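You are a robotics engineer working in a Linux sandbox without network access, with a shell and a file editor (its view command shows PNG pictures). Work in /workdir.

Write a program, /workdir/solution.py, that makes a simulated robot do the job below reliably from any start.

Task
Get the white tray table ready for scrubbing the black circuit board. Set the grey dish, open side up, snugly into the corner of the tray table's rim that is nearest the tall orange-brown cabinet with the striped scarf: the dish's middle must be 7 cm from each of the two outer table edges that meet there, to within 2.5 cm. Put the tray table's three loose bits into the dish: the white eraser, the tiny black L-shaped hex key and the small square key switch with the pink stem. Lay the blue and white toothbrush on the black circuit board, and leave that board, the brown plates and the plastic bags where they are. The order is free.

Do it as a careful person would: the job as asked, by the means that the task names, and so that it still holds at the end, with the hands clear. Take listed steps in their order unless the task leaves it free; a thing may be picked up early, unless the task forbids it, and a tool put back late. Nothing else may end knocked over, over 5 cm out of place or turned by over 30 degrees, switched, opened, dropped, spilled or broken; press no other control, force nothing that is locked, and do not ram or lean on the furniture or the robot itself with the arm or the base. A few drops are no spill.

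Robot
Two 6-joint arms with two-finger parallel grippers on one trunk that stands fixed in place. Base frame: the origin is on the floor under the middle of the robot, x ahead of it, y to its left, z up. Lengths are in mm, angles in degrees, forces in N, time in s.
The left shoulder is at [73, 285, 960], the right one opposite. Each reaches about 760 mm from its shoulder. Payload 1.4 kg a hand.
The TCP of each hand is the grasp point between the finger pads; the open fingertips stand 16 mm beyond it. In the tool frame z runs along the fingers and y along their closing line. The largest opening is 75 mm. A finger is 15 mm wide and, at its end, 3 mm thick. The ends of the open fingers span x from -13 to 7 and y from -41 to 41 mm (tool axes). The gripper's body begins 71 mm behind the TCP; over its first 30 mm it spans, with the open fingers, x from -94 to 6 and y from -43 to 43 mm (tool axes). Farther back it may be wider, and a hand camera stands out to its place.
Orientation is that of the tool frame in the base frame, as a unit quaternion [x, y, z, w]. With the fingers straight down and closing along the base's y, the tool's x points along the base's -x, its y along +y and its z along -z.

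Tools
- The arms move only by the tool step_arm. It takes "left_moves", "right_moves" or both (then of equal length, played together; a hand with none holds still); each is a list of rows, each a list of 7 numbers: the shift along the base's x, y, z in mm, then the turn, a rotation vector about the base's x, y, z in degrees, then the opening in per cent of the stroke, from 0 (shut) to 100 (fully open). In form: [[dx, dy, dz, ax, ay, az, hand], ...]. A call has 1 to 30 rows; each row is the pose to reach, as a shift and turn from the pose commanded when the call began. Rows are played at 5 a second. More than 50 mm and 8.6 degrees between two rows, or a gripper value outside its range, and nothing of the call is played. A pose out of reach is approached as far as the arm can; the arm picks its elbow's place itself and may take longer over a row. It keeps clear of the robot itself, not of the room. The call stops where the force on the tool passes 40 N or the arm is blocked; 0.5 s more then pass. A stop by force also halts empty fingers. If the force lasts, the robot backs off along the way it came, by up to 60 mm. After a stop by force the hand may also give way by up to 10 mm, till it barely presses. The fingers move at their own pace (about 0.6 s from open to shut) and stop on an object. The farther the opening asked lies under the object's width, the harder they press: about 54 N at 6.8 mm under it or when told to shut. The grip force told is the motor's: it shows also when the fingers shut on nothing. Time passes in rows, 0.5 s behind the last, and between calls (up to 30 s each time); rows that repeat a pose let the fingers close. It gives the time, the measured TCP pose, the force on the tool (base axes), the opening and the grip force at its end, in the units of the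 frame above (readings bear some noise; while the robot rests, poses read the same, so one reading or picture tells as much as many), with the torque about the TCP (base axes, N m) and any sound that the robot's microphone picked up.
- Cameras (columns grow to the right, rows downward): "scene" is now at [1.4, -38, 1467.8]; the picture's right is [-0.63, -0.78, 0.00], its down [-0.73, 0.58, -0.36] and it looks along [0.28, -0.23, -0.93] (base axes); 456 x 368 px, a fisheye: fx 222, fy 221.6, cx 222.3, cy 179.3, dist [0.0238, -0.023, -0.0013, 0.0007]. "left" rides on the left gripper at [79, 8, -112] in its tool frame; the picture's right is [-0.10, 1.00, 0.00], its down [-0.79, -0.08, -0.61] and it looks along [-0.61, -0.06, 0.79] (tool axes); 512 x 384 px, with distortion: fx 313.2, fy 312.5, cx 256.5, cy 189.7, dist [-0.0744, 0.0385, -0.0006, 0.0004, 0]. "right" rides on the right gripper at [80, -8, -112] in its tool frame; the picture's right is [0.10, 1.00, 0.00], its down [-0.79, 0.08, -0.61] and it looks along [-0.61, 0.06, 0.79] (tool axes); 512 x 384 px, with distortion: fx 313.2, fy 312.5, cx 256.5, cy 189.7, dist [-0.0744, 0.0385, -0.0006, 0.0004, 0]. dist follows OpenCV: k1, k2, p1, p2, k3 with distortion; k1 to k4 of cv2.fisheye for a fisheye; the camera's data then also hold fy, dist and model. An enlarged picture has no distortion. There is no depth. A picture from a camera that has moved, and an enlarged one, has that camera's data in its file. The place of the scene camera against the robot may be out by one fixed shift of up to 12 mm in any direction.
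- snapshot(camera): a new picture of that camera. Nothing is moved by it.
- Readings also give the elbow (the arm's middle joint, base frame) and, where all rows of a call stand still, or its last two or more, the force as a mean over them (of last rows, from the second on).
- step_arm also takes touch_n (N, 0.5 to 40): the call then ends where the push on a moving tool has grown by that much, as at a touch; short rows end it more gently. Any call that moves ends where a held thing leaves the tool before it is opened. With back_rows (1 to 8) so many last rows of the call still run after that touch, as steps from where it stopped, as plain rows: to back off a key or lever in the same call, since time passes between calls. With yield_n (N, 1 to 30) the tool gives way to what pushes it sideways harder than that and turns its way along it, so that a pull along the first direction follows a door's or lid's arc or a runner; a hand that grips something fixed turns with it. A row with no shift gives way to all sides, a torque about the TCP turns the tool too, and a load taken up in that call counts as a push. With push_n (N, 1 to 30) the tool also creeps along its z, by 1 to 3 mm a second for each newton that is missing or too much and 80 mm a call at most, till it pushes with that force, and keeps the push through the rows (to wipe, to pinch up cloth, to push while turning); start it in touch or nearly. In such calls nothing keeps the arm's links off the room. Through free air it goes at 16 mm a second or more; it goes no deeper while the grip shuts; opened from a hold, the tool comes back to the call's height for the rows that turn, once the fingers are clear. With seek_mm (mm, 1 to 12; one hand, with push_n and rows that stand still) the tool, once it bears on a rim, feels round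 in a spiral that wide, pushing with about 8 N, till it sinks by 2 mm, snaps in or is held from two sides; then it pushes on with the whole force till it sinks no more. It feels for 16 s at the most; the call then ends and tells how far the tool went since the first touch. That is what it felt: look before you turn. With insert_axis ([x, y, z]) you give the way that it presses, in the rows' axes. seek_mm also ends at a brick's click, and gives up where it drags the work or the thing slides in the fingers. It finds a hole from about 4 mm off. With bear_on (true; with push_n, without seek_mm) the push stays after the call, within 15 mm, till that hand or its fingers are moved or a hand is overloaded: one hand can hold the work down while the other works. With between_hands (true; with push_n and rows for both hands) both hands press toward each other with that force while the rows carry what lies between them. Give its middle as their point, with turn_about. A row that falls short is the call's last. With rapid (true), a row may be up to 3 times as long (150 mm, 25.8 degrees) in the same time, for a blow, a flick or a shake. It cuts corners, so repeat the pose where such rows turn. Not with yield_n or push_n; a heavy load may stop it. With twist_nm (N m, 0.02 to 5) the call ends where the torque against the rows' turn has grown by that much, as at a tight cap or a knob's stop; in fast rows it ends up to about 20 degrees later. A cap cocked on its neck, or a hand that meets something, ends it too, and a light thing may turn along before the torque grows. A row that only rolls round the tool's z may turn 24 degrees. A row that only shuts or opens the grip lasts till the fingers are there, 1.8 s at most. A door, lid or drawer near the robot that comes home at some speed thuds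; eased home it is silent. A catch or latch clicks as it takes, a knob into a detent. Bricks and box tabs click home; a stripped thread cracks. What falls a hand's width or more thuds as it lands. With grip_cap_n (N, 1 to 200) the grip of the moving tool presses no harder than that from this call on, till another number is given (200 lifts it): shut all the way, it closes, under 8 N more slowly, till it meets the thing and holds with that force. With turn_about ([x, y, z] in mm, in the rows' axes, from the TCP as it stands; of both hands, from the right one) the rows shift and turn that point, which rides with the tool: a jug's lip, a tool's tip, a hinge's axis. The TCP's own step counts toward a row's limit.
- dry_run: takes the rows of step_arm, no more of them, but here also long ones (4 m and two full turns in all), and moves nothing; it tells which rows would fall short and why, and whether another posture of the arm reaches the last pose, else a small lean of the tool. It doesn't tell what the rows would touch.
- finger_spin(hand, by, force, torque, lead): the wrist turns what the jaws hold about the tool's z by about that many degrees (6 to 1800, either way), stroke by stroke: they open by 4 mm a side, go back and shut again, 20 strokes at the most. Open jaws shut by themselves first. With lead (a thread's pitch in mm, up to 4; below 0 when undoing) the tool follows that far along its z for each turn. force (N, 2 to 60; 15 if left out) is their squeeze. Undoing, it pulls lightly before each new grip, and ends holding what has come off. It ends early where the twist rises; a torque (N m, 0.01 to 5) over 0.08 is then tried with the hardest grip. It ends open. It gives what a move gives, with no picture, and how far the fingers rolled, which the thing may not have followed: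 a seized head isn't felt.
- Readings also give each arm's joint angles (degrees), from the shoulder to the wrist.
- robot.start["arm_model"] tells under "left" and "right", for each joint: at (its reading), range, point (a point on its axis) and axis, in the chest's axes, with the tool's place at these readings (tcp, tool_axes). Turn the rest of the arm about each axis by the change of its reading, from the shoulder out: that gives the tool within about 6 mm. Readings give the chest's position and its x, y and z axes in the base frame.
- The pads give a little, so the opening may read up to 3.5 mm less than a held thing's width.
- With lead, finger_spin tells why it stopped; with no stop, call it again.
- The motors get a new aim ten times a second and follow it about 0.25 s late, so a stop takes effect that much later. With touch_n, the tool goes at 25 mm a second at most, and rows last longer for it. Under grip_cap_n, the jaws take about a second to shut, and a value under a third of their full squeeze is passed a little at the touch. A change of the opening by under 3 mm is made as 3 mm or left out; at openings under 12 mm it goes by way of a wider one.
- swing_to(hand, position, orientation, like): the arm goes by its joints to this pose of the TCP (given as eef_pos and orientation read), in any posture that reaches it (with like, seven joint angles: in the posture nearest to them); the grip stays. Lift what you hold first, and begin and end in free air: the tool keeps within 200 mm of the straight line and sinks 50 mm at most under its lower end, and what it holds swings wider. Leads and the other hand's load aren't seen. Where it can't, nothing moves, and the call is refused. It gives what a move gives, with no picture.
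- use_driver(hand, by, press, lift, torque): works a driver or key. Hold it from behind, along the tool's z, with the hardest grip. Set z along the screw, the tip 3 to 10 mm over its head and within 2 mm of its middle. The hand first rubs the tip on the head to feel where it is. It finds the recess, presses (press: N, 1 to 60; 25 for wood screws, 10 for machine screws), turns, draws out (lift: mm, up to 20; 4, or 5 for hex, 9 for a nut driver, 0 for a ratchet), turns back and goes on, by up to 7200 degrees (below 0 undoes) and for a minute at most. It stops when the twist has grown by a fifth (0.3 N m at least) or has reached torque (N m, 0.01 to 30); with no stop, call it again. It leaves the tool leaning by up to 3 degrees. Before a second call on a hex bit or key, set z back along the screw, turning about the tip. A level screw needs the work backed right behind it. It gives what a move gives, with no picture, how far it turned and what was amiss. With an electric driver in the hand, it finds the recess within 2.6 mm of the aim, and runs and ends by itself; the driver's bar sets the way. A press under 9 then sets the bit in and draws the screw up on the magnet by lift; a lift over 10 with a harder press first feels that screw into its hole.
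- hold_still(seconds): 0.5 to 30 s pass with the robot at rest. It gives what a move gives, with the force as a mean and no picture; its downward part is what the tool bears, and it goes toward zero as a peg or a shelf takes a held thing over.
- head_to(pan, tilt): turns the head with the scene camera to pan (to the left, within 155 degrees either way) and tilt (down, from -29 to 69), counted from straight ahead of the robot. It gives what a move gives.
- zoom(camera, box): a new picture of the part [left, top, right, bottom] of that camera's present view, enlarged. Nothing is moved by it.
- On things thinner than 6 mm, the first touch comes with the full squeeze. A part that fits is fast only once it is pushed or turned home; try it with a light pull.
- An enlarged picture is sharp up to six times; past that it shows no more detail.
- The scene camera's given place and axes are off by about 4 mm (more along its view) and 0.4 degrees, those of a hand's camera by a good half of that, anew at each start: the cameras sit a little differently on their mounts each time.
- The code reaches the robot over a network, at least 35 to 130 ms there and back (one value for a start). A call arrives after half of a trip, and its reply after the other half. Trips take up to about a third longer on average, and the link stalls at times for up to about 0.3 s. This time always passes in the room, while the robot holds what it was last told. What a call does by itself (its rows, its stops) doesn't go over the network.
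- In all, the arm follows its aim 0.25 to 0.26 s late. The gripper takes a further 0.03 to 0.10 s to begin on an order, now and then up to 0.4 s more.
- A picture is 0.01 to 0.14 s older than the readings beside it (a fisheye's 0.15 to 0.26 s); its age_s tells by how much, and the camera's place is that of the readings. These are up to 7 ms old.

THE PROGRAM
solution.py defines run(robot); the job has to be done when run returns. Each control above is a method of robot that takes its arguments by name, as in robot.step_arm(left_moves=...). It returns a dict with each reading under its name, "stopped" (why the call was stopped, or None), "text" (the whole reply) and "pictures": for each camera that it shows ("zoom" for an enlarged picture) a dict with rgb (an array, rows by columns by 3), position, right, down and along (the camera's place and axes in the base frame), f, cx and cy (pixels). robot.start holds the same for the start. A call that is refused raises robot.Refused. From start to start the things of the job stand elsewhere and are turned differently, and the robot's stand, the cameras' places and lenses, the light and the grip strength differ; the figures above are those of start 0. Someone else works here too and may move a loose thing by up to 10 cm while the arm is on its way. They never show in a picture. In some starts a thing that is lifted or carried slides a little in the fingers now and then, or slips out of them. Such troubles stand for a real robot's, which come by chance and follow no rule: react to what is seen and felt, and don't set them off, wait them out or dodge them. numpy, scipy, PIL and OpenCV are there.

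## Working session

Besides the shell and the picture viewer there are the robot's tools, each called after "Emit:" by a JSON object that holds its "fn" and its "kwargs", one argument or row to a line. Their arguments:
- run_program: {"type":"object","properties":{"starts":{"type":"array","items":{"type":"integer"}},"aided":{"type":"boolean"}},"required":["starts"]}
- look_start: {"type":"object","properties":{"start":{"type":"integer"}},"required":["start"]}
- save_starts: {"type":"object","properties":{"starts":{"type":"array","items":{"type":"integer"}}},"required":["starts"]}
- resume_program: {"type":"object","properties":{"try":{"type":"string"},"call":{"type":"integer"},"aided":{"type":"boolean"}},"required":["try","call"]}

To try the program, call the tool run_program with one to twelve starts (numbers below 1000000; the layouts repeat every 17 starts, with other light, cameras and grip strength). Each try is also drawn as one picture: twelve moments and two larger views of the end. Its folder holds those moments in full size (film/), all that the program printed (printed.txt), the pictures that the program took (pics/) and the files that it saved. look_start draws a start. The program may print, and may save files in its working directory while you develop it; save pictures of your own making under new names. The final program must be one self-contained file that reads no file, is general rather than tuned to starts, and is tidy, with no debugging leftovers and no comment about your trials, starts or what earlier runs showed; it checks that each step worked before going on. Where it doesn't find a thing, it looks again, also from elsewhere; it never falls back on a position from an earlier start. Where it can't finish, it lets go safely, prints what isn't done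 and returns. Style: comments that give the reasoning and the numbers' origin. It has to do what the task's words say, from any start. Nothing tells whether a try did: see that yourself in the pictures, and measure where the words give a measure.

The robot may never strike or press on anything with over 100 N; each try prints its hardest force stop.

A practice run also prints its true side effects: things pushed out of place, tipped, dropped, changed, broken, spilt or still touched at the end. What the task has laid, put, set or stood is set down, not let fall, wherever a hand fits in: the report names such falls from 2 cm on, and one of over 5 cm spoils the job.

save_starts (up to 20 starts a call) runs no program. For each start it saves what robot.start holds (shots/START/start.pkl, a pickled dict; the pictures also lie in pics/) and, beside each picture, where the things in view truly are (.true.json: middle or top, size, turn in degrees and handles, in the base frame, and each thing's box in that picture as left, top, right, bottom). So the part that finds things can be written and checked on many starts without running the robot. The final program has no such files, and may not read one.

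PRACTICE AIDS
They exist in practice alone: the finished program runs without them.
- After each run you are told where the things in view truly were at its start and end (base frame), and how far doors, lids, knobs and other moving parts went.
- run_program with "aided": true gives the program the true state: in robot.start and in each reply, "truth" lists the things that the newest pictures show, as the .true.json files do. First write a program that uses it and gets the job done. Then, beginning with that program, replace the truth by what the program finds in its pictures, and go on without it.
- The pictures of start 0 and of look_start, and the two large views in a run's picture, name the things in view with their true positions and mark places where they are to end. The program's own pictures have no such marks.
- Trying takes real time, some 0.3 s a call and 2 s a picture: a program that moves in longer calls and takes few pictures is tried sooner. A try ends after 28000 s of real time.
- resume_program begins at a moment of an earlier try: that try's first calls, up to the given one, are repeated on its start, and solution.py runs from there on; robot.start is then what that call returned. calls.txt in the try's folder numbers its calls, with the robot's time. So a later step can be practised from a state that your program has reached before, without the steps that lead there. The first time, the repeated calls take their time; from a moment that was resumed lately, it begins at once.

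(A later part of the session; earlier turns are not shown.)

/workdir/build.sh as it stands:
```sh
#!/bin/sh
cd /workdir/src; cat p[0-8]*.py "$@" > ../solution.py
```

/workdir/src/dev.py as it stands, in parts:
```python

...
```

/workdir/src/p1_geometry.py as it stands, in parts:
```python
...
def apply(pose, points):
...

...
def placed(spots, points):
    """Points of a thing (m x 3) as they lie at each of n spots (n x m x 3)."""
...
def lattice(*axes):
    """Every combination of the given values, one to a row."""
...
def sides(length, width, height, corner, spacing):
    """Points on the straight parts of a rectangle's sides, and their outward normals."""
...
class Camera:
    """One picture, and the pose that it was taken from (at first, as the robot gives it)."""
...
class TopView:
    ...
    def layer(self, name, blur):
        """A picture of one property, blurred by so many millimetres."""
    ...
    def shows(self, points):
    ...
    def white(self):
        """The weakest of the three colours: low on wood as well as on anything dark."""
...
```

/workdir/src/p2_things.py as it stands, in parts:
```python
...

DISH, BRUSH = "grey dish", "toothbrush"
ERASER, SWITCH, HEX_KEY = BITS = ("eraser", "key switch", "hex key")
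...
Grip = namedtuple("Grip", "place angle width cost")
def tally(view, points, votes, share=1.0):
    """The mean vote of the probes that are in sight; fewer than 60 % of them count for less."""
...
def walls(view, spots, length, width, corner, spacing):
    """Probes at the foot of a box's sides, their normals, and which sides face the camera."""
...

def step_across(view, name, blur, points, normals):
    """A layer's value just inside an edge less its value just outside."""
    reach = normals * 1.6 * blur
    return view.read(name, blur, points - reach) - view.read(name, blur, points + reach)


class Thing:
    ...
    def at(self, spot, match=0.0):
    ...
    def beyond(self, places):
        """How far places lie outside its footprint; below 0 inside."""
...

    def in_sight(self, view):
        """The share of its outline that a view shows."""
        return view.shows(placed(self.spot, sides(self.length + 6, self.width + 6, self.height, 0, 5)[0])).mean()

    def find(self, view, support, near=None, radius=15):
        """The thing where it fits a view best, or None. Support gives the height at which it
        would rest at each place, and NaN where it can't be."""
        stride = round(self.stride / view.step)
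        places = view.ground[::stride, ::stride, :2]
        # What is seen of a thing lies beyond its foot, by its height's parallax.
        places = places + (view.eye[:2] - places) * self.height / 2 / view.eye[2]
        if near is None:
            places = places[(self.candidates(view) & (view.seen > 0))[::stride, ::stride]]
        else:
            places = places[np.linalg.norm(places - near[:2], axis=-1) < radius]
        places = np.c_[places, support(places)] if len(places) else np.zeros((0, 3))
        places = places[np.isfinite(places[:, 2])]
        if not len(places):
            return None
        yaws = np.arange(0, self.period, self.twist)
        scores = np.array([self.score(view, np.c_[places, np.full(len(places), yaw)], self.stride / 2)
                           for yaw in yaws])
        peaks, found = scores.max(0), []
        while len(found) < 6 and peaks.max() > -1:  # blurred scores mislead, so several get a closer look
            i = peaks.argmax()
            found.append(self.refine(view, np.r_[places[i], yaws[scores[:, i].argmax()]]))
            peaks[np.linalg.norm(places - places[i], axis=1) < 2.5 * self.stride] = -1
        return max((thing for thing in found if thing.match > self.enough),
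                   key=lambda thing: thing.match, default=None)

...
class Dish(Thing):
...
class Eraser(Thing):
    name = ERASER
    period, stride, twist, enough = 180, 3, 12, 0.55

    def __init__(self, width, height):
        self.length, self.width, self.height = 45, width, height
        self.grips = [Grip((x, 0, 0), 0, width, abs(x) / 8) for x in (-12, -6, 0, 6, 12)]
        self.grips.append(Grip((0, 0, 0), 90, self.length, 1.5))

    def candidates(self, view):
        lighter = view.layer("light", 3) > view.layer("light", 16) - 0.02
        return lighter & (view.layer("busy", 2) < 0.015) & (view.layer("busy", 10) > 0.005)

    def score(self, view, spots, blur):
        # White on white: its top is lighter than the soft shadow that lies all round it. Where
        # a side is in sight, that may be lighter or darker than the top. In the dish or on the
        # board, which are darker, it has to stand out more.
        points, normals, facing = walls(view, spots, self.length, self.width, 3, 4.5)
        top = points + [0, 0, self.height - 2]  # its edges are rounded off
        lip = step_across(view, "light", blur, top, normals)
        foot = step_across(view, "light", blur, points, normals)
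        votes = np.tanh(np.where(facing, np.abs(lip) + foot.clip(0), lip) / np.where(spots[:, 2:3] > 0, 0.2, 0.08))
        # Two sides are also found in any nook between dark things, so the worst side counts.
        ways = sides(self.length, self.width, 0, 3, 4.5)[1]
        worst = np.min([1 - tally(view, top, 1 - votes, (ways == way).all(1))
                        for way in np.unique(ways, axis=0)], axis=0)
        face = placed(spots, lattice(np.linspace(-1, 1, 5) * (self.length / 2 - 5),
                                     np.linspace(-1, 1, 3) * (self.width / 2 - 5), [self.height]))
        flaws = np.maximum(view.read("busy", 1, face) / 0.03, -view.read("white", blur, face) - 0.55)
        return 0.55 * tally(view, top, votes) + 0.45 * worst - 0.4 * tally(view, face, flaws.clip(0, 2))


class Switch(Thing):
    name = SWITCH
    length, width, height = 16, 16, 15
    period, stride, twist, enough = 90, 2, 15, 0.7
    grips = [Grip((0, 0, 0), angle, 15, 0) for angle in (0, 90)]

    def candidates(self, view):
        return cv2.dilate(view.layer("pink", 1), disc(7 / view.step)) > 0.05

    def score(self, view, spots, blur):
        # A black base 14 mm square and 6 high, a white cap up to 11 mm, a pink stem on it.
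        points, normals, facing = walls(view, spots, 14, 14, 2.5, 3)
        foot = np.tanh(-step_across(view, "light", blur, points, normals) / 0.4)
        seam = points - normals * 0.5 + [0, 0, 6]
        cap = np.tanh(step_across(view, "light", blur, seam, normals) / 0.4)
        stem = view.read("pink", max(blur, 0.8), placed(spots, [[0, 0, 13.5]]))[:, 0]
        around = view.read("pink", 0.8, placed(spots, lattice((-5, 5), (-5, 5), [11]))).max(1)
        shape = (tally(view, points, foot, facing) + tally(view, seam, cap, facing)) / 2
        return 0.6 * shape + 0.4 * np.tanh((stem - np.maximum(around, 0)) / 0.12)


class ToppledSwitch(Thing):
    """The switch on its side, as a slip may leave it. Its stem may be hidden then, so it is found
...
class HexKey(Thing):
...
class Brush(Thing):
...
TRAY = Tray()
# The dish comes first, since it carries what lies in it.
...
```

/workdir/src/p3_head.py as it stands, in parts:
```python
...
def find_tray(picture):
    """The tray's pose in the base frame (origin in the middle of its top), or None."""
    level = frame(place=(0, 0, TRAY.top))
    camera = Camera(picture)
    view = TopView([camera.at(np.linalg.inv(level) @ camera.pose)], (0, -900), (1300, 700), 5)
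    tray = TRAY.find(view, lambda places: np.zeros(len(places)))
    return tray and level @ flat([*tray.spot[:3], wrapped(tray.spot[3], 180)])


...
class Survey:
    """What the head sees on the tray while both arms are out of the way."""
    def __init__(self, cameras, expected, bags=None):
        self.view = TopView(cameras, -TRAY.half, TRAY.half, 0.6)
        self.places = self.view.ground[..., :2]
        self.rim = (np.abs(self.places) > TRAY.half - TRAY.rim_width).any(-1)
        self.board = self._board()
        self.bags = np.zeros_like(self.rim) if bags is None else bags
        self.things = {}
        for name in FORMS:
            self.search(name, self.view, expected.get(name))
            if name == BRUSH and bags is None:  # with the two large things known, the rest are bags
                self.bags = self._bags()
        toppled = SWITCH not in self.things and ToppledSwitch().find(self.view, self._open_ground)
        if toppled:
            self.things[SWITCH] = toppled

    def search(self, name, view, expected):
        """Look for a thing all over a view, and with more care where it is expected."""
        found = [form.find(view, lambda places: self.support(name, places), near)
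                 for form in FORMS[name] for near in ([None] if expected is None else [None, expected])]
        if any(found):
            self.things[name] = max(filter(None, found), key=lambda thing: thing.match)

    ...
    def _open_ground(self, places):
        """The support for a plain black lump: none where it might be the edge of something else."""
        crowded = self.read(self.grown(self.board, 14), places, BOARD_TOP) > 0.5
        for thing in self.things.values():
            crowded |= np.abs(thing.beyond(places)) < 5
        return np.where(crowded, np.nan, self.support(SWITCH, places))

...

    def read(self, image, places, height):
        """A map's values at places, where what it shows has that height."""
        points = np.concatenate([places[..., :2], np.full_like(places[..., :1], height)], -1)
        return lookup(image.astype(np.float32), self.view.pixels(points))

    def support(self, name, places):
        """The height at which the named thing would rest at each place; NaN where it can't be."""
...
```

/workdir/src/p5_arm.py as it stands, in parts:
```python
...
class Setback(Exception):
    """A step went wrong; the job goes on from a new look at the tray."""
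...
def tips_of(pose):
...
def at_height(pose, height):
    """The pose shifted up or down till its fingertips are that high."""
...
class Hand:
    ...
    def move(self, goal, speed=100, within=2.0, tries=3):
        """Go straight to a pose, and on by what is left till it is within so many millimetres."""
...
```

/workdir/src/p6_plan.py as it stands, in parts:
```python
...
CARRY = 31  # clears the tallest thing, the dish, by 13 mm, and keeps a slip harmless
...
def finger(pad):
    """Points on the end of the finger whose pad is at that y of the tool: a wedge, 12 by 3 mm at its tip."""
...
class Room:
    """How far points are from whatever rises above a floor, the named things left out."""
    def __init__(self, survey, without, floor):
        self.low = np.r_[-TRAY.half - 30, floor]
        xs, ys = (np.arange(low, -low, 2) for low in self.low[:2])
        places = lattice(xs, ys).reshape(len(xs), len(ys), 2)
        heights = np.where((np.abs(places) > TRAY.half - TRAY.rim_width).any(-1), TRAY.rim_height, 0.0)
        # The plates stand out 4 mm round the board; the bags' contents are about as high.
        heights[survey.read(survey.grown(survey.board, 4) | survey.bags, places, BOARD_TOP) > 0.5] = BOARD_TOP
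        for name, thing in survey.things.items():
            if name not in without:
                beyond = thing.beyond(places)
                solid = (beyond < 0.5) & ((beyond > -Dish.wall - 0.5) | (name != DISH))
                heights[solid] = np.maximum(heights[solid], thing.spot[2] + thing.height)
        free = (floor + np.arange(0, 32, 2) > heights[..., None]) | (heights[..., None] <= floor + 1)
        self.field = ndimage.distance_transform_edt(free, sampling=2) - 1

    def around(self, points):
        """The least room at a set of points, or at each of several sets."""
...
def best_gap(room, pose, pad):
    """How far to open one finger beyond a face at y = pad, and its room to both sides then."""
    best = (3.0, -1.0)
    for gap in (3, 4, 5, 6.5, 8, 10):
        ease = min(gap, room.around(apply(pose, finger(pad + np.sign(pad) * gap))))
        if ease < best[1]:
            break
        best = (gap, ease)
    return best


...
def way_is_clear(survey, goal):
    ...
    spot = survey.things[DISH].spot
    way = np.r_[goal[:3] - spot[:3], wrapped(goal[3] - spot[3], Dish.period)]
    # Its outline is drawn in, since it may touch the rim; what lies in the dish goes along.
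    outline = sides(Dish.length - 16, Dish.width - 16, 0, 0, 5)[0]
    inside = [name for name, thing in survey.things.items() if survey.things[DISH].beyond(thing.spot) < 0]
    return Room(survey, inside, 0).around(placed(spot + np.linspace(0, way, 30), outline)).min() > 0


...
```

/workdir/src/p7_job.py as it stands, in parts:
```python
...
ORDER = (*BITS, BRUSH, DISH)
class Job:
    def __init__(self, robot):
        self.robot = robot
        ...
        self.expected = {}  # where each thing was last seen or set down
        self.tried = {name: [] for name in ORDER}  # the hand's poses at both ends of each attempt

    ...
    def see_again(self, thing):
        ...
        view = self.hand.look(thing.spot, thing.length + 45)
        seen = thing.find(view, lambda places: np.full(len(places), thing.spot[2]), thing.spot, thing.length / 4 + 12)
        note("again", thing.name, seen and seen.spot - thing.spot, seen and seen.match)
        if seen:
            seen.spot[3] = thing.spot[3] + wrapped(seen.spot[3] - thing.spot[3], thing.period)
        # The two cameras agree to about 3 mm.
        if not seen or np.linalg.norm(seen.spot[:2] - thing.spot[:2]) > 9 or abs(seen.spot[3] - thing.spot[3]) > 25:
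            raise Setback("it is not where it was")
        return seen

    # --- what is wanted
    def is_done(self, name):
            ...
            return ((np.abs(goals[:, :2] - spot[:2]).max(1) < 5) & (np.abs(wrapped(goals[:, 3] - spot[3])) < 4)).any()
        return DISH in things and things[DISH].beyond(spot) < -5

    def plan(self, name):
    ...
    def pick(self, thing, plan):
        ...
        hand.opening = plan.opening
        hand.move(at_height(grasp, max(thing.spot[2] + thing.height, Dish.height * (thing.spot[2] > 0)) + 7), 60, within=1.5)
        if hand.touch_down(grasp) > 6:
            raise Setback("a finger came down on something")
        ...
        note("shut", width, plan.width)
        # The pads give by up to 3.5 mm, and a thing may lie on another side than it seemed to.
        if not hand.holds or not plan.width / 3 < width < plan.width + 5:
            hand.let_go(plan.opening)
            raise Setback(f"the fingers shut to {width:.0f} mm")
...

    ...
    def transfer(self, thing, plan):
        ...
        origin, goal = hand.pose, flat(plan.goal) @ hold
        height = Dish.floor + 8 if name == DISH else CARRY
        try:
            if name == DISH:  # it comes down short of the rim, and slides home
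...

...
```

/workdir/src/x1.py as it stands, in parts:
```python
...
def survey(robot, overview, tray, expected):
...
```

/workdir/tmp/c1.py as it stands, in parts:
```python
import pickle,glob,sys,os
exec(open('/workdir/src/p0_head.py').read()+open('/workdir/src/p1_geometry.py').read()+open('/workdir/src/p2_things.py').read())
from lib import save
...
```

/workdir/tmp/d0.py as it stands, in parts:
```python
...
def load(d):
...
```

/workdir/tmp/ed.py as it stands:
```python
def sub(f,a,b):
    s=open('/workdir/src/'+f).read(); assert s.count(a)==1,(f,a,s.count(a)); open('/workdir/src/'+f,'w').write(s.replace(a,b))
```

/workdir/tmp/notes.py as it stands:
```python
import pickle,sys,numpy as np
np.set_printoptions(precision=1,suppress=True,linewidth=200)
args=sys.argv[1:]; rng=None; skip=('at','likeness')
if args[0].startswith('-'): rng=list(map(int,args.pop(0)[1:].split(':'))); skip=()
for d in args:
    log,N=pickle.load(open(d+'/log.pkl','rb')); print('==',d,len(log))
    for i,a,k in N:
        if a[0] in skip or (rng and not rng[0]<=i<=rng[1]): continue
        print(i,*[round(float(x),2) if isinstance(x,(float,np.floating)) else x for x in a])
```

```bash
cd /workdir/tmp; cat > e2.py <<'E'
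from ed import sub
sub('p2_things.py','''
    def in_sight(self, view):
        """The share of its outline that a view shows."""
        return view.shows(placed(self.spot, sides(self.length + 6, self.width + 6, self.height, 0, 5)[0])).mean()
''','')
sub('p2_things.py','''    def find(self, view, support, near=None, radius=15):
        """The thing where it fits a view best, or None. Support gives the height at which it
        would rest at each place, and NaN where it can't be."""
''','''    def find(self, view, support, near=None, radius=15, whole=True):
        """The thing where it fits a view best, or None. Support gives the height at which it
        would rest at each place, and NaN where it can't be. A part of a thing is easily mistaken,
        so it has to be in sight as a whole unless that is waived."""
''')
sub('p2_things.py','''        scores = np.array([self.score(view, np.c_[places, np.full(len(places), yaw)], self.stride / 2)
                           for yaw in yaws])
''','''        corners = lattice((-1, 1), (-1, 1), [1]) * [self.length / 2 + 3, self.width / 2 + 3, self.height]
        scores = np.array([self.score(view, spots, self.stride / 2)
                           - 2 * whole * (view.shows(placed(spots, corners)).min(1) < 0.5)
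                           for spots in (np.c_[places, np.full(len(places), yaw)] for yaw in yaws)])
''')
sub('p2_things.py','''    name = ERASER
    period, stride, twist, enough = 180, 3, 12, 0.55

    def __init__(self, width, height):
        self.length, self.width, self.height = 45, width, height
        self.grips = [Grip((x, 0, 0), 0, width, abs(x) / 8) for x in (-12, -6, 0, 6, 12)]
        self.grips.append(Grip((0, 0, 0), 90, self.length, 1.5))
''','''    name = ERASER
    length, width, height = 45, 24, 12
    period, stride, twist, enough = 180, 3, 12, 0.55
    grips = ([Grip((x, 0, 0), 0, 24, abs(x) / 8) for x in (-12, -6, 0, 6, 12)]
             + [Grip((0, y, 0), 90, 45, 1.5 + abs(y) / 4) for y in (-4, 0, 4)])
''')
sub('p2_things.py','''        face = placed(spots, lattice(np.linspace(-1, 1, 5) * (self.length / 2 - 5),
                                     np.linspace(-1, 1, 3) * (self.width / 2 - 5), [self.height]))
        flaws = np.maximum(view.read("busy", 1, face) / 0.03, -view.read("white", blur, face) - 0.55)
        return 0.55 * tally(view, top, votes) + 0.45 * worst - 0.4 * tally(view, face, flaws.clip(0, 2))
''','''        face = placed(spots, lattice(np.linspace(-18, 18, 5), (-7, 0, 7), [self.height]))
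        return 0.55 * tally(view, top, votes) + 0.45 * worst - 0.4 * self.flaws(view, face, blur)

    @staticmethod
    def flaws(view, face, blur):
        """How far points on its faces are from being plain and white."""
        flaws = np.maximum(view.read("busy", 1, face) / 0.03, -view.read("white", blur, face) - 0.55)
        return tally(view, face, flaws.clip(0, 2))


class ToppledEraser(Eraser):
    """The eraser on a long, narrow side, as a slip may leave it. It keeps the wide grips."""

    length, width, height = 45, 12, 24
    period, stride, twist, enough = 180, 2, 9, 0.4

    def candidates(self, view):
        return (view.layer("white", 3) > -0.8) & (view.layer("busy", 2) < 0.04) & (view.layer("busy", 8) > 0.005)

    def score(self, view, spots, blur):
        # Each side of its outline may be lighter or darker than the ground, but is one sharp edge:
        # the second, wider step takes out the soft slope of a shadow.
        shape = (self.length - 1, self.width - 1, 1.5, 3)
        points, normals, facing = walls(view, spots, *shape)
        outline = points + np.where(facing[..., None], [0, 0, 0.5], [0, 0, self.height - 1.5])
        sharp, soft = (step_across(view, "light", size, outline, normals) for size in (blur, 3 * blur))
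        votes = np.tanh((sharp - 0.4 * soft) / np.where(spots[:, 2:3] > 0, 0.15, 0.06))
        edges = np.abs([tally(view, outline, votes, side) for side in each_side(*shape)])
        face = placed(spots, lattice(np.linspace(-17, 17, 5), [0], (self.height / 2, self.height)))
        return (edges.mean(0) + edges.min(0)) / 2 - 0.22 * self.flaws(view, face, blur)
''')
sub('p2_things.py','''        points, normals, facing = walls(view, spots, self.length, self.width, 3, 4.5)
        top = points + [0, 0, self.height - 2]  # its edges are rounded off
''','''        shape = (self.length, self.width, 3, 4.5)
        points, normals, facing = walls(view, spots, *shape)
        top = points + [0, 0, self.height - 2]  # its edges are rounded off
''')
sub('p2_things.py','''        ways = sides(self.length, self.width, 0, 3, 4.5)[1]
        worst = np.min([1 - tally(view, top, 1 - votes, (ways == way).all(1))
                        for way in np.unique(ways, axis=0)], axis=0)
''','''        worst = np.min([1 - tally(view, top, 1 - votes, side) for side in each_side(*shape)], axis=0)
''')
sub('p2_things.py','''def step_across(''','''def each_side(length, width, corner, spacing):
    """For each of the four sides, which of the probes of walls() belong to it."""
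    normals = sides(length, width, 0, corner, spacing)[1]
    return [(normals == normal).all(1) for normal in np.unique(normals, axis=0)]


def step_across(''')
sub('p2_things.py','''    grips = [Grip((0, 0, 0), angle, 15, 0) for angle in (0, 90)]
''','''    grips = ([Grip((x, 0, 0), 0, 15, abs(x) / 2) for x in (-4, 0, 4)]
             + [Grip((0, y, 0), 90, 15, abs(y) / 2) for y in (-4, 0, 4)])
''')
sub('p2_things.py','''FORMS = {DISH: [Dish()], BRUSH: [Brush()], ERASER: [Eraser(24, 12), Eraser(12, 24)],
         SWITCH: [Switch()], HEX_KEY: [HexKey(1), HexKey(-1)]}''','''FORMS = {DISH: [Dish()], BRUSH: [Brush()], ERASER: [Eraser()], SWITCH: [Switch()],
         HEX_KEY: [HexKey(1), HexKey(-1)]}
# These are less distinct, and are only looked for when a thing isn't found the right way up.
TOPPLED = (ToppledEraser(), ToppledSwitch())''')
sub('p3_head.py','''lambda places: np.zeros(len(places)))
    return tray''','''lambda places: np.zeros(len(places)), whole=False)
    return tray''')
sub('p3_head.py','''        toppled = SWITCH not in self.things and ToppledSwitch().find(self.view, self._open_ground)
        if toppled:
            self.things[SWITCH] = toppled
''','''        for form in TOPPLED:
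            found = form.name not in self.things and form.find(self.view, self._open_ground)
            if found:
                self.things[form.name] = found
''')
sub('p3_head.py','''        """The support for a plain black lump: none where it might be the edge of something else."""''','''        """The support for a plain lump: none where it might be the edge of something else."""''')
sub('p3_head.py','''self.support(SWITCH, places))''','''self.support(None, places))''')
sub('p3_head.py','''    def read(self, image, places, height):''','''    def tallest(self, place, radius):
        """The height of the highest loose thing that comes within a radius of a place."""
        return max((thing.spot[2] + thing.height for thing in self.things.values() if thing.beyond(place) < radius),
                   default=0)

    def read(self, image, places, height):''')
sub('p6_plan.py','''        heights = np.where((np.abs(places) > TRAY.half - TRAY.rim_width).any(-1), TRAY.rim_height, 0.0)
''','''        rim = (np.abs(places) > TRAY.half - TRAY.rim_width).any(-1) & (RIM not in without)
        heights = np.where(rim, TRAY.rim_height, 0.0)
''')
sub('p2_things.py','''DISH, BRUSH = "grey dish", "toothbrush"''','''DISH, BRUSH, RIM = "grey dish", "toothbrush", "rim"''')
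sub('p6_plan.py','''    best = (3.0, -1.0)
    for gap in''','''    best = (3.0, -1.0)
    if room.around(apply(pose, finger(pad))) <= 0:  # it would shut on something else as well
        return best
    for gap in''')
sub('p6_plan.py','''    # Its outline is drawn in, since it may touch the rim; what lies in the dish goes along.
    outline = sides(Dish.length - 16, Dish.width - 16, 0, 0, 5)[0]
    inside = [name for name, thing in survey.things.items() if survey.things[DISH].beyond(thing.spot) < 0]
    return Room(survey, inside, 0).around(placed(spot + np.linspace(0, way, 30), outline)).min() > 0
''','''    # Its outline is drawn in, since it may start out touching something. What lies in it goes along.
    outline = sides(Dish.length - 10, Dish.width - 10, 0, 0, 5)[0]
    room = Room(survey, [RIM, DISH, *filter(survey.in_dish, BITS)], 0)
    return room.around(placed(spot + np.linspace(0, way, 30), outline)).min() > 0
''')
sub('p3_head.py','''    def tallest(''','''    def in_dish(self, name):
        """Inside, a bit's middle lies at least 5 mm within the dish's outline; outside, at most 1."""
        dish, bit = self.things.get(DISH), self.things.get(name)
        return bool(dish and bit) and dish.beyond(apply(bit.pose, bit.middle)) < -3

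    def tallest(''')
sub('p7_job.py','''        return DISH in things and things[DISH].beyond(spot) < -5
''','''        return self.survey.in_dish(name)
''')
sub('p7_job.py','''        seen = thing.find(view, lambda places: np.full(len(places), thing.spot[2]), thing.spot, thing.length / 4 + 12)
''','''        seen = thing.find(view, lambda places: np.full(len(places), thing.spot[2]),
                          thing.spot, thing.length / 4 + 12, whole=False)
''')
sub('p7_job.py','''        if not seen or np.linalg.norm(seen.spot[:2] - thing.spot[:2]) > 9 or abs(seen.spot[3] - thing.spot[3]) > 25:
            raise Setback("it is not where it was")
        return seen
''','''        if seen and np.linalg.norm(seen.spot[:2] - thing.spot[:2]) < 9 and abs(seen.spot[3] - thing.spot[3]) < 25:
            return seen
        # Either it has been moved, or it is hidden from here. It is the latter if it was missed
        # before, and the next survey has put it in the very same place.
        if any(np.linalg.norm(spot[:2] - thing.spot[:2]) < 3 for spot in self.missed[thing.name]):
            return thing
        self.missed[thing.name].append(thing.spot)
        raise Setback("it is not seen where it was")
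''')
sub('p7_job.py','''        self.tried = {''','''        self.missed = {name: [] for name in ORDER}  # where the hand's camera didn't find it
        self.tried = {''')
sub('p7_job.py','''        hand.move(at_height(grasp, max(thing.spot[2] + thing.height, Dish.height * (thing.spot[2] > 0)) + 7), 60, within=1.5)
''','''        hand.move(at_height(grasp, self.survey.tallest(tips_of(grasp), plan.opening / 2 + 15) + 7), 60, within=1.5)
''')
sub('p7_job.py','''        # The pads give by up to 3.5 mm, and a thing may lie on another side than it seemed to.
        if not hand.holds or not plan.width / 3 < width < plan.width + 5:
''','''        # It may read less, since the pads give and a thing may lie on edge. If it reads more,
        # something else is caught, too, such as the dish's side.
        if not hand.holds or not plan.width / 3 < width < plan.width + 1.2:
''')
sub('p7_job.py','''        height = Dish.floor + 8 if name == DISH else CARRY
''','''        height = Dish.floor + 8 if name == DISH else max(CARRY, self.survey.tallest(thing.spot, np.inf) + 10)
''')
E
python e2.py; cd ..; ./build.sh dev.py x3.py; python -c "import solution"; grep -n "CARRY" src/*.py
```

```text
src/p6_plan.py:5:CARRY = 31  # clears the tallest thing, the dish, by 13 mm, and keeps a slip harmless
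src/p6_plan.py:72:            if hand.reaches(apply(at_height(pose, CARRY), hand.wrist), yaw_of(pose)):
src/p6_plan.py:99:        tips, wrists = np.swapaxes(placed(spots, apply(plan.hold, [[0, 0, TIP], hand.wrist]) + [0, 0, CARRY]), 0, 1)
src/p7_job.py:202:        height = Dish.floor + 8 if name == DISH else max(CARRY, self.survey.tallest(thing.spot, np.inf) + 10)
```

```bash
cd /workdir/tmp; cat > e2.py <<'E'
from ed import sub
sub('p3_head.py','''lambda places: self.support(name, places), near)''','''lambda places: self.support(name, places), near, whole=name in BITS)''')
E
python e2.py; cd ..; ./build.sh dev.py x3.py; cd tmp; cat > h6.py <<'E'
# full surveys against the truth
from d0 import *
H,V=pickle.load(open(sys.argv[1],'rb'))
for h in H[int(sys.argv[2])::int(sys.argv[3])]:
    t=time.time(); S=Survey([Camera(d).at(p) for d,p in h[1]],{},h[3])
    print(h[0][4:],'%.1fs'%(time.time()-t),*['%s %s'%(n[-5:], '%s %.2f %s'%(type(S.things[n]).__name__[:7],S.things[n].match,np.round(S.things[n].spot-h[2][n])[:3]) if n in S.things else None) for n in (DISH,*BITS)],[S.in_dish(b) for b in BITS],flush=True)
E
(python h6.py c10.pkl 1 6 > h2a.txt &  python h6.py c10.pkl 4 6 > h2b.txt; wait); cat h2a.txt h2b.txt | sed 's/np\.//g'
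```

```text
start41:47 26.1s  dish Dish 0.76 [-1.  1.  0.] raser Toppled 0.44 [-4.  1.  0.] witch Switch 0.99 [-0. -1.  0.] x key HexKey 0.94 [1. 0. 0.] [False_, False_, False_]
start41:113 26.1s  dish Dish 0.76 [-1.  1.  0.] raser Toppled 0.50 [-3.  0.  0.] witch Switch 0.99 [-0. -1.  0.] x key HexKey 0.93 [1. 0. 0.] [False_, False_, False_]
start41:281 21.0s  dish Dish 0.79 [-1. -0.  0.] raser Toppled 0.53 [-0.  0.  0.] witch Switch 0.85 [-0. -0.  0.] x key HexKey 0.76 [ 0. -1.  0.] [False_, True_, True_]
start43:60 22.2s  dish Dish 0.75 [0. 1. 0.] raser Toppled 0.78 [-2.  0.  0.] witch Switch 0.96 [-0.  0.  0.] x key HexKey 0.94 [ 1. -1.  0.] [False_, False_, False_]
start43:116 21.1s  dish Dish 0.75 [-0.  1.  0.] raser Toppled 0.78 [-2.  0.  0.] witch Switch 0.96 [0. 0. 0.] x key HexKey 0.94 [ 1. -1.  0.] [False_, False_, False_]
start43:362 18.7s  dish Dish 0.82 [ 3. -0. -4.] raser Toppled 0.77 [-0. -1.  0.] witch Switch 0.96 [-0.  0.  0.] x key None [False_, False_, False]
start43:442 15.0s  dish Dish 0.81 [ 4. -1. -4.] raser Toppled 0.76 [-0. -0.  0.] witch Switch 0.97 [ 0. -0.  0.] x key None [False_, False_, False]
start39:135 9.6s  dish Dish 0.74 [-0.  1.  0.] raser Eraser 0.71 [1. 1. 0.] witch Switch 0.95 [-0. -0.  0.] x key HexKey 0.87 [0. 0. 0.] [True_, True_, True_]
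start36:94 8.7s  dish Dish 0.77 [1. 1. 0.] raser Eraser 0.71 [0. 0. 0.] witch Toppled 0.60 [-0.  2.  2.] x key HexKey 0.95 [ 2. -1.  0.] [True_, False_, False_]
start36:372 6.2s  dish Dish 0.79 [ 2. -0.  0.] raser Eraser 0.73 [-1.  0.  0.] witch None x key HexKey 0.84 [ 1. -0.  0.] [True_, False, True_]
start41:78 26.3s  dish Dish 0.77 [-1.  1.  0.] raser Toppled 0.46 [-3.  1.  0.] witch Switch 0.99 [-0. -1.  0.] x key HexKey 0.93 [1. 0. 0.] [False_, False_, False_]
start41:192 26.8s  dish Dish 0.74 [-0.  1.  0.] raser Toppled 0.48 [-3.  0.  0.] witch Switch 0.83 [-1.  1.  0.] x key None [False_, True_, False]
start41:364 19.2s  dish Dish 0.64 [ 4. -2. -7.] raser Toppled 0.54 [0. 1. 0.] witch Switch 0.83 [ 2. -4. -7.] x key None [False_, True_, False]
start43:89 16.6s  dish Dish 0.75 [-0.  1.  0.] raser Toppled 0.78 [-2.  0.  0.] witch Switch 0.96 [0. 0. 0.] x key HexKey 0.93 [ 1. -1.  0.] [False_, False_, False_]
start43:201 16.4s  dish Dish 0.77 [0. 1. 0.] raser Toppled 0.60 [-2.  0.  0.] witch Switch 0.97 [0. 0. 0.] x key None [False_, False_, False]
start43:411 17.4s  dish Dish 0.82 [ 4. -1. -4.] raser Toppled 0.77 [-0. -0.  0.] witch Switch 0.97 [ 0. -0.  0.] x key None [False_, False_, False]
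start39:52 10.4s  dish Dish 0.74 [-0.  1.  0.] raser Eraser 0.69 [-0.  0.  0.] witch Switch 0.98 [0. 0. 0.] x key HexKey 0.98 [ 0. -1.  0.] [True_, False_, False_]
start36:22 9.9s  dish Dish 0.78 [1. 1. 0.] raser Eraser 0.79 [-1.  0.  0.] witch Switch 0.96 [ 0. -0.  0.] x key HexKey 0.96 [ 2. -1.  0.] [False_, False_, False_]
start36:202 7.7s  dish Dish 0.75 [1. 2. 0.] raser Eraser 0.71 [1. 0. 0.] witch None x key HexKey 0.82 [1. 0. 0.] [True_, False, True_]
```

Emit:
{"fn": "run_program", "kwargs": {
  "starts": [41,43,44,48],
  "aided": true
}}

```text
start 41: the program ran to its end; ended at 513 s after 314 calls; force stops 0; side effects: none; picture: runs/011_start41/film.png
truly, at the start (base frame, mm): grey test dish middle [464.0, -259.0, 749.0], turned 2.0 degrees; white tray table top [550.0, -150.0, 740.0], turned 180.0 degrees; white eraser middle [344.0, -161.0, 746.0], turned -88.0 degrees; test dish top [464.0, -259.0, 744.0], turned 2.0 degrees; pink stem key switch middle [598.0, -281.0, 747.0], turned -178.0 degrees; flux brush middle [440.0, -120.0, 748.0], turned 180.0 degrees; black circuit board middle [468.0, -37.0, 747.0], turned 180.0 degrees; kitchen scale middle [330.0, 230.0, 749.0], turned 180.0 degrees; brown stepped plate middle [466.0, -36.0, 744.0], turned 180.0 degrees; brown stepped plate middle [466.0, -36.0, 741.0], turned 180.0 degrees; flat pin box middle [368.0, -406.0, 703.0], turned 160.0 degrees; striped scarf middle [121.0, -456.0, 776.0]; small white carton middle [472.0, -406.0, 711.0], turned -178.0 degrees; black probe middle [526.0, 243.0, 745.0], turned -90.0 degrees; audio jack middle [607.0, 7.0, 743.0], turned 173.0 degrees; narrow red and cream diode strip middle [605.0, -34.0, 742.0], turned 93.0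 degrees
truly, at the end (base frame, mm): grey test dish middle [366.0, -286.0, 749.0], turned 0.0 degrees; white tray table top [550.0, -150.0, 740.0], turned 180.0 degrees; white eraser middle [354.0, -313.0, 756.0], turned -107.0 degrees; test dish top [366.0, -286.0, 744.0], turned 0.0 degrees; small hex key middle [342.0, -262.0, 746.0], turned 51.0 degrees; pink stem key switch middle [396.0, -260.0, 752.0], turned -4.0 degrees; flux brush middle [464.0, -60.0, 756.0], turned -178.0 degrees; black circuit board middle [468.0, -37.0, 747.0], turned 180.0 degrees; kitchen scale middle [330.0, 230.0, 749.0], turned 180.0 degrees; sponge middle [275.0, 450.0, 756.0]; striped scarf middle [121.0, -456.0, 776.0]; flat pin box middle [368.0, -406.0, 703.0], turned 160.0 degrees; black probe middle [526.0, 243.0, 745.0], turned -90.0 degrees; small white carton middle [472.0, -406.0, 711.0], turned -178.0 degrees; red probe middle [571.0, 243.0, 745.0], turned -91.0 degrees; black shawl middle [165.0, -488.0, 671.0]
truly, parts that move: kitchen scale tare button slides from 0 (shut) to 2 (open) mm: -0 at the start, -0 to -0 on the way, -0 at the end
Setback with the eraser: injected slip.
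Setback with the key switch: injected slip.
Setback with the toothbrush: injected slip.
All is in its place.

start 43: the program ran to its end; ended at 633 s after 364 calls; force stops 0; side effects: none; picture: runs/011_start43/film.png
truly, at the start (base frame, mm): grey test dish middle [497.0, -268.0, 749.0], turned 175.0 degrees; white tray table top [550.0, -150.0, 740.0], turned 180.0 degrees; white eraser middle [350.0, -167.0, 746.0], turned -17.0 degrees; test dish top [497.0, -268.0, 744.0], turned 175.0 degrees; small hex key middle [405.0, -198.0, 742.0], turned -91.0 degrees; pink stem key switch middle [544.0, -166.0, 747.0], turned 175.0 degrees; flux brush middle [502.0, -125.0, 748.0], turned -178.0 degrees; black circuit board middle [468.0, -37.0, 747.0], turned 180.0 degrees; kitchen scale middle [330.0, 230.0, 749.0], turned 180.0 degrees; brown stepped plate middle [466.0, -36.0, 744.0], turned 180.0 degrees; brown stepped plate middle [466.0, -36.0, 741.0], turned 180.0 degrees; kitchen scale tare button middle [275.0, 316.0, 759.0], slid to -0.0 (shut 0.0, open 2.0); striped scarf middle [121.0, -456.0, 776.0]; flat pin box middle [368.0, -406.0, 703.0], turned 160.0 degrees; small white carton middle [472.0, -406.0, 711.0], turned -178.0 degrees; audio jack middle [607.0, 7.0, 743.0], turned 173.0 degrees
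truly, at the end (base frame, mm): grey test dish middle [366.0, -286.0, 749.0], turned -180.0 degrees; white tray table top [550.0, -150.0, 740.0], turned 180.0 degrees; white eraser middle [330.0, -283.0, 756.0], turned 170.0 degrees; test dish top [366.0, -286.0, 744.0], turned -180.0 degrees; small hex key middle [390.0, -265.0, 746.0], turned -81.0 degrees; pink stem key switch middle [399.0, -298.0, 752.0], turned -2.0 degrees; flux brush middle [468.0, -49.0, 756.0], turned -178.0 degrees; black circuit board middle [468.0, -37.0, 747.0], turned 180.0 degrees; kitchen scale middle [330.0, 230.0, 749.0], turned 180.0 degrees; sponge middle [275.0, 450.0, 756.0]; striped scarf middle [121.0, -456.0, 776.0]; flat pin box middle [368.0, -406.0, 703.0], turned 160.0 degrees; black probe middle [526.0, 243.0, 745.0], turned -90.0 degrees; small white carton middle [472.0, -406.0, 711.0], turned -178.0 degrees; red probe middle [571.0, 243.0, 745.0], turned -91.0 degrees; black shawl middle [165.0, -488.0, 671.0]
truly, parts that move: kitchen scale tare button slides from 0 (shut) to 2 (open) mm: -0 at the start, -0 to -0 on the way, -0 at the end
Setback with the eraser: injected slip.
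Setback with the eraser: injected slip.
Setback with the eraser: injected slip.
Setback with the key switch: injected slip.
Setback with the hex key: injected slip.
All is in its place.

start 44: the program ran to its end; ended at 260 s after 170 calls; force stops 0; side effects: none; picture: runs/011_start44/film.png
truly, at the start (base frame, mm): grey test dish middle [579.0, -275.0, 749.0], turned -177.0 degrees; white tray table top [550.0, -150.0, 740.0], turned -180.0 degrees; white eraser middle [332.0, -187.0, 746.0], turned -84.0 degrees; test dish top [579.0, -275.0, 744.0], turned -177.0 degrees; pink stem key switch middle [436.0, -190.0, 747.0], turned -118.0 degrees; flux brush middle [491.0, -135.0, 748.0], turned -1.0 degrees; black circuit board middle [468.0, -36.0, 747.0], turned 180.0 degrees; brown stepped plate middle [466.0, -36.0, 744.0], turned 180.0 degrees; brown stepped plate middle [466.0, -36.0, 741.0], turned 180.0 degrees; kitchen scale middle [330.0, 230.0, 749.0], turned 180.0 degrees; striped scarf middle [121.0, -456.0, 776.0]; flat pin box middle [368.0, -406.0, 703.0], turned 160.0 degrees; audio jack middle [607.0, 7.0, 743.0], turned 173.0 degrees; narrow red and cream diode strip middle [605.0, -34.0, 742.0], turned 93.0 degrees; small white carton middle [472.0, -406.0, 711.0], turned -178.0 degrees; black probe middle [526.0, 243.0, 745.0], turned -90.0 degrees
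truly, at the end (base frame, mm): grey test dish middle [368.0, -286.0, 749.0], turned -179.0 degrees; white tray table top [550.0, -150.0, 740.0], turned -180.0 degrees; white eraser middle [354.0, -298.0, 750.0], turned -88.0 degrees; test dish top [368.0, -286.0, 744.0], turned -179.0 degrees; small hex key middle [392.0, -261.0, 746.0], turned 64.0 degrees; pink stem key switch middle [326.0, -252.0, 751.0], turned -96.0 degrees; flux brush middle [468.0, -52.0, 756.0], turned 2.0 degrees; black circuit board middle [468.0, -36.0, 747.0], turned 180.0 degrees; kitchen scale middle [330.0, 230.0, 749.0], turned 180.0 degrees; sponge middle [275.0, 450.0, 756.0]; striped scarf middle [121.0, -456.0, 776.0]; flat pin box middle [368.0, -406.0, 703.0], turned 160.0 degrees; black probe middle [526.0, 243.0, 745.0], turned -90.0 degrees; small white carton middle [472.0, -406.0, 711.0], turned -178.0 degrees; red probe middle [571.0, 243.0, 745.0], turned -91.0 degrees; black shawl middle [165.0, -488.0, 671.0]
Setback with the key switch: injected slip.
All is in its place.

start 48: the program ran to its end; ended at 394 s after 220 calls; force stops 0; side effects: none; picture: runs/011_start48/film.png
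truly, at the start (base frame, mm): grey test dish middle [473.0, -268.0, 749.0], turned 89.0 degrees; white tray table top [550.0, -150.0, 740.0], turned 180.0 degrees; white eraser middle [366.0, -196.0, 746.0], turned 97.0 degrees; test dish top [473.0, -268.0, 744.0], turned 89.0 degrees; small hex key middle [489.0, -187.0, 742.0], turned 84.0 degrees; pink stem key switch middle [585.0, -180.0, 747.0], turned 57.0 degrees; flux brush middle [440.0, -120.0, 748.0], turned 180.0 degrees; black circuit board middle [468.0, -37.0, 747.0], turned 180.0 degrees; flat pin box middle [368.0, -406.0, 703.0], turned 160.0 degrees; small white carton middle [472.0, -406.0, 711.0], turned -178.0 degrees; brown stepped plate middle [466.0, -36.0, 744.0], turned 180.0 degrees; brown stepped plate middle [466.0, -36.0, 741.0], turned 180.0 degrees; coiled black cable middle [540.0, -416.0, 701.0]; kitchen scale middle [330.0, 230.0, 749.0], turned 180.0 degrees; card coaster middle [611.0, -402.0, 701.0], turned -155.0 degrees; striped scarf middle [121.0, -456.0, 776.0]
truly, at the end (base frame, mm): grey test dish middle [356.0, -276.0, 749.0], turned 90.0 degrees; white tray table top [550.0, -150.0, 740.0], turned 180.0 degrees; white eraser middle [334.0, -271.0, 757.0], turned 93.0 degrees; test dish top [356.0, -276.0, 744.0], turned 90.0 degrees; small hex key middle [386.0, -239.0, 746.0], turned 10.0 degrees; pink stem key switch middle [373.0, -308.0, 751.0], turned 59.0 degrees; flux brush middle [466.0, -64.0, 756.0], turned -178.0 degrees; black circuit board middle [468.0, -37.0, 747.0], turned 180.0 degrees; kitchen scale middle [330.0, 230.0, 749.0], turned 180.0 degrees; sponge middle [275.0, 450.0, 756.0]; striped scarf middle [121.0, -456.0, 776.0]; flat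 pin box middle [368.0, -406.0, 703.0], turned 160.0 degrees; black probe middle [526.0, 243.0, 745.0], turned -90.0 degrees; small white carton middle [472.0, -406.0, 711.0], turned -178.0 degrees; red probe middle [571.0, 243.0, 745.0], turned -91.0 degrees; black shawl middle [165.0, -488.0, 671.0]
Setback with the eraser: injected slip.
Setback with the hex key: injected slip.
Setback with the toothbrush: injected slip.
Setback with the toothbrush: injected slip.
Not seen in its place: toothbrush.
```

```bash
cd /workdir/tmp; python notes.py ../runs/011_start48 | cut -c1-250 | tail -32; python sv.py 011_start48:2,-2,-1 011_start41:-1 011_start43:-1 011_start44:-1
```

```text
67 search eraser [-30. -70.  70.] 80.0 False
69 search eraser [-180. -140.   70.] 80.0 False
71 search eraser [-105.  -70.   70.] -0.0 False
73 search eraser [-180.  -70.   70.] 80.0 (array([-168.2,  -75. ,    4. ,    4.4]), 0.6733307207583623)
73 plan key switch [ 35.6 -30.    2. ] 56.25 24.0 35 [-123.5 -110.7    4.   425.1]
75 again key switch [1.6 2.6 0.  2. ] 0.99
83 shut 14.4 15
105 survey grey dish [-140.8  -82.2    0.    94.7] 0.69; toothbrush [-110.1   30.2    0.   180. ] 0.91; key switch [-122.4 -112.     4.    67.5] 0.92; hex key [-61.2 -15.8   0.  353.1] 0.95;
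107 search eraser [-180.  -70.   70.] 80.0 (array([-168. ,  -74.9,    4. ,    4.4]), 0.6776760016992219)
107 plan hex key [-58.9 -21.6   0. ] -6.9 0.0 22.3 [-128.7  -46.1    4.   349.7]
110 again hex key [-1.9  1.2  0.   0.6] 0.9
115 shut 2.4 2.3
117 INJECT [-109.6  -42.6   30.9]
129 survey grey dish [-140.8  -82.2    0.    94.7] 0.68; toothbrush [-110.3   30.2    0.   180. ] 0.91; key switch [-122.4 -112.     4.    67.5] 0.92; hex key [-109.1  -43.4    4.   315. ] 0.80;
131 search eraser [-180.  -70.   70.] 80.0 (array([-168. ,  -75.1,    4. ,    4.4]), 0.6836082326853938)
131 plan toothbrush [-95.3  30.2   0.7] -0.0 8.0 33 [-87.2  98.1   8.  182.3]
134 again toothbrush [-0.3  1.3  0.  -0.4] 0.8
144 shut 12.8 13
146 INJECT [-90.6  47.1  30.2]
158 survey grey dish [-141.1  -82.2    0.    94.7] 0.68; toothbrush [-105.9   46.4    0.   180.4] 0.91; key switch [-122.4 -112.     4.    67.5] 0.92; hex key [-109.4  -43.3    4.   313.8] 0.79;
160 search eraser [-180.  -70.   70.] 80.0 (array([-168. ,  -75.4,    4. ,    3.7]), 0.6724708115648316)
160 plan toothbrush [-70.9  45.6   1.4] 0.36 16.0 33 [-79.2  98.5   8.  182.3]
163 again toothbrush [-0.   1.3  0.  -0. ] 0.77
174 shut 14.0 15
176 INJECT [-48.5  88.5  30.3]
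190 survey grey dish [-140.8  -82.2    0.    94.7] 0.68; toothbrush [-78.8  85.7   0.  181.9] 0.86; key switch [-122.4 -112.     4.    67.5] 0.92; hex key [-109.1  -43.4    4.   315. ] 0.78;
192 search eraser [-180.  -70.   70.] 80.0 (array([-167.8,  -75.4,    4. ,    3.7]), 0.6814681939975505)
192 plan grey dish [-94.8 -78.4   4. ] -85.27 0.0 22.5 [-195.5 -125.5    0.    90. ]
195 again grey dish [-1.3 -1.3  0.  -0.1] 0.77
203 shut 2.0 2.5
218 survey grey dish [-194.2 -126.2    0.    90.5] 0.81; toothbrush [-78.8  85.7   0.  181.9] 0.87; eraser [-215.4 -123.9    4.    10.4] 0.63; key switch [-177.1 -158.3    4.    60.9] 0.95;
220 search hex key [-180.  -70.   70.] 80.0 (array([-159.8,  -86.7,    4. ,  306.9]), 0.794323725104332)
```

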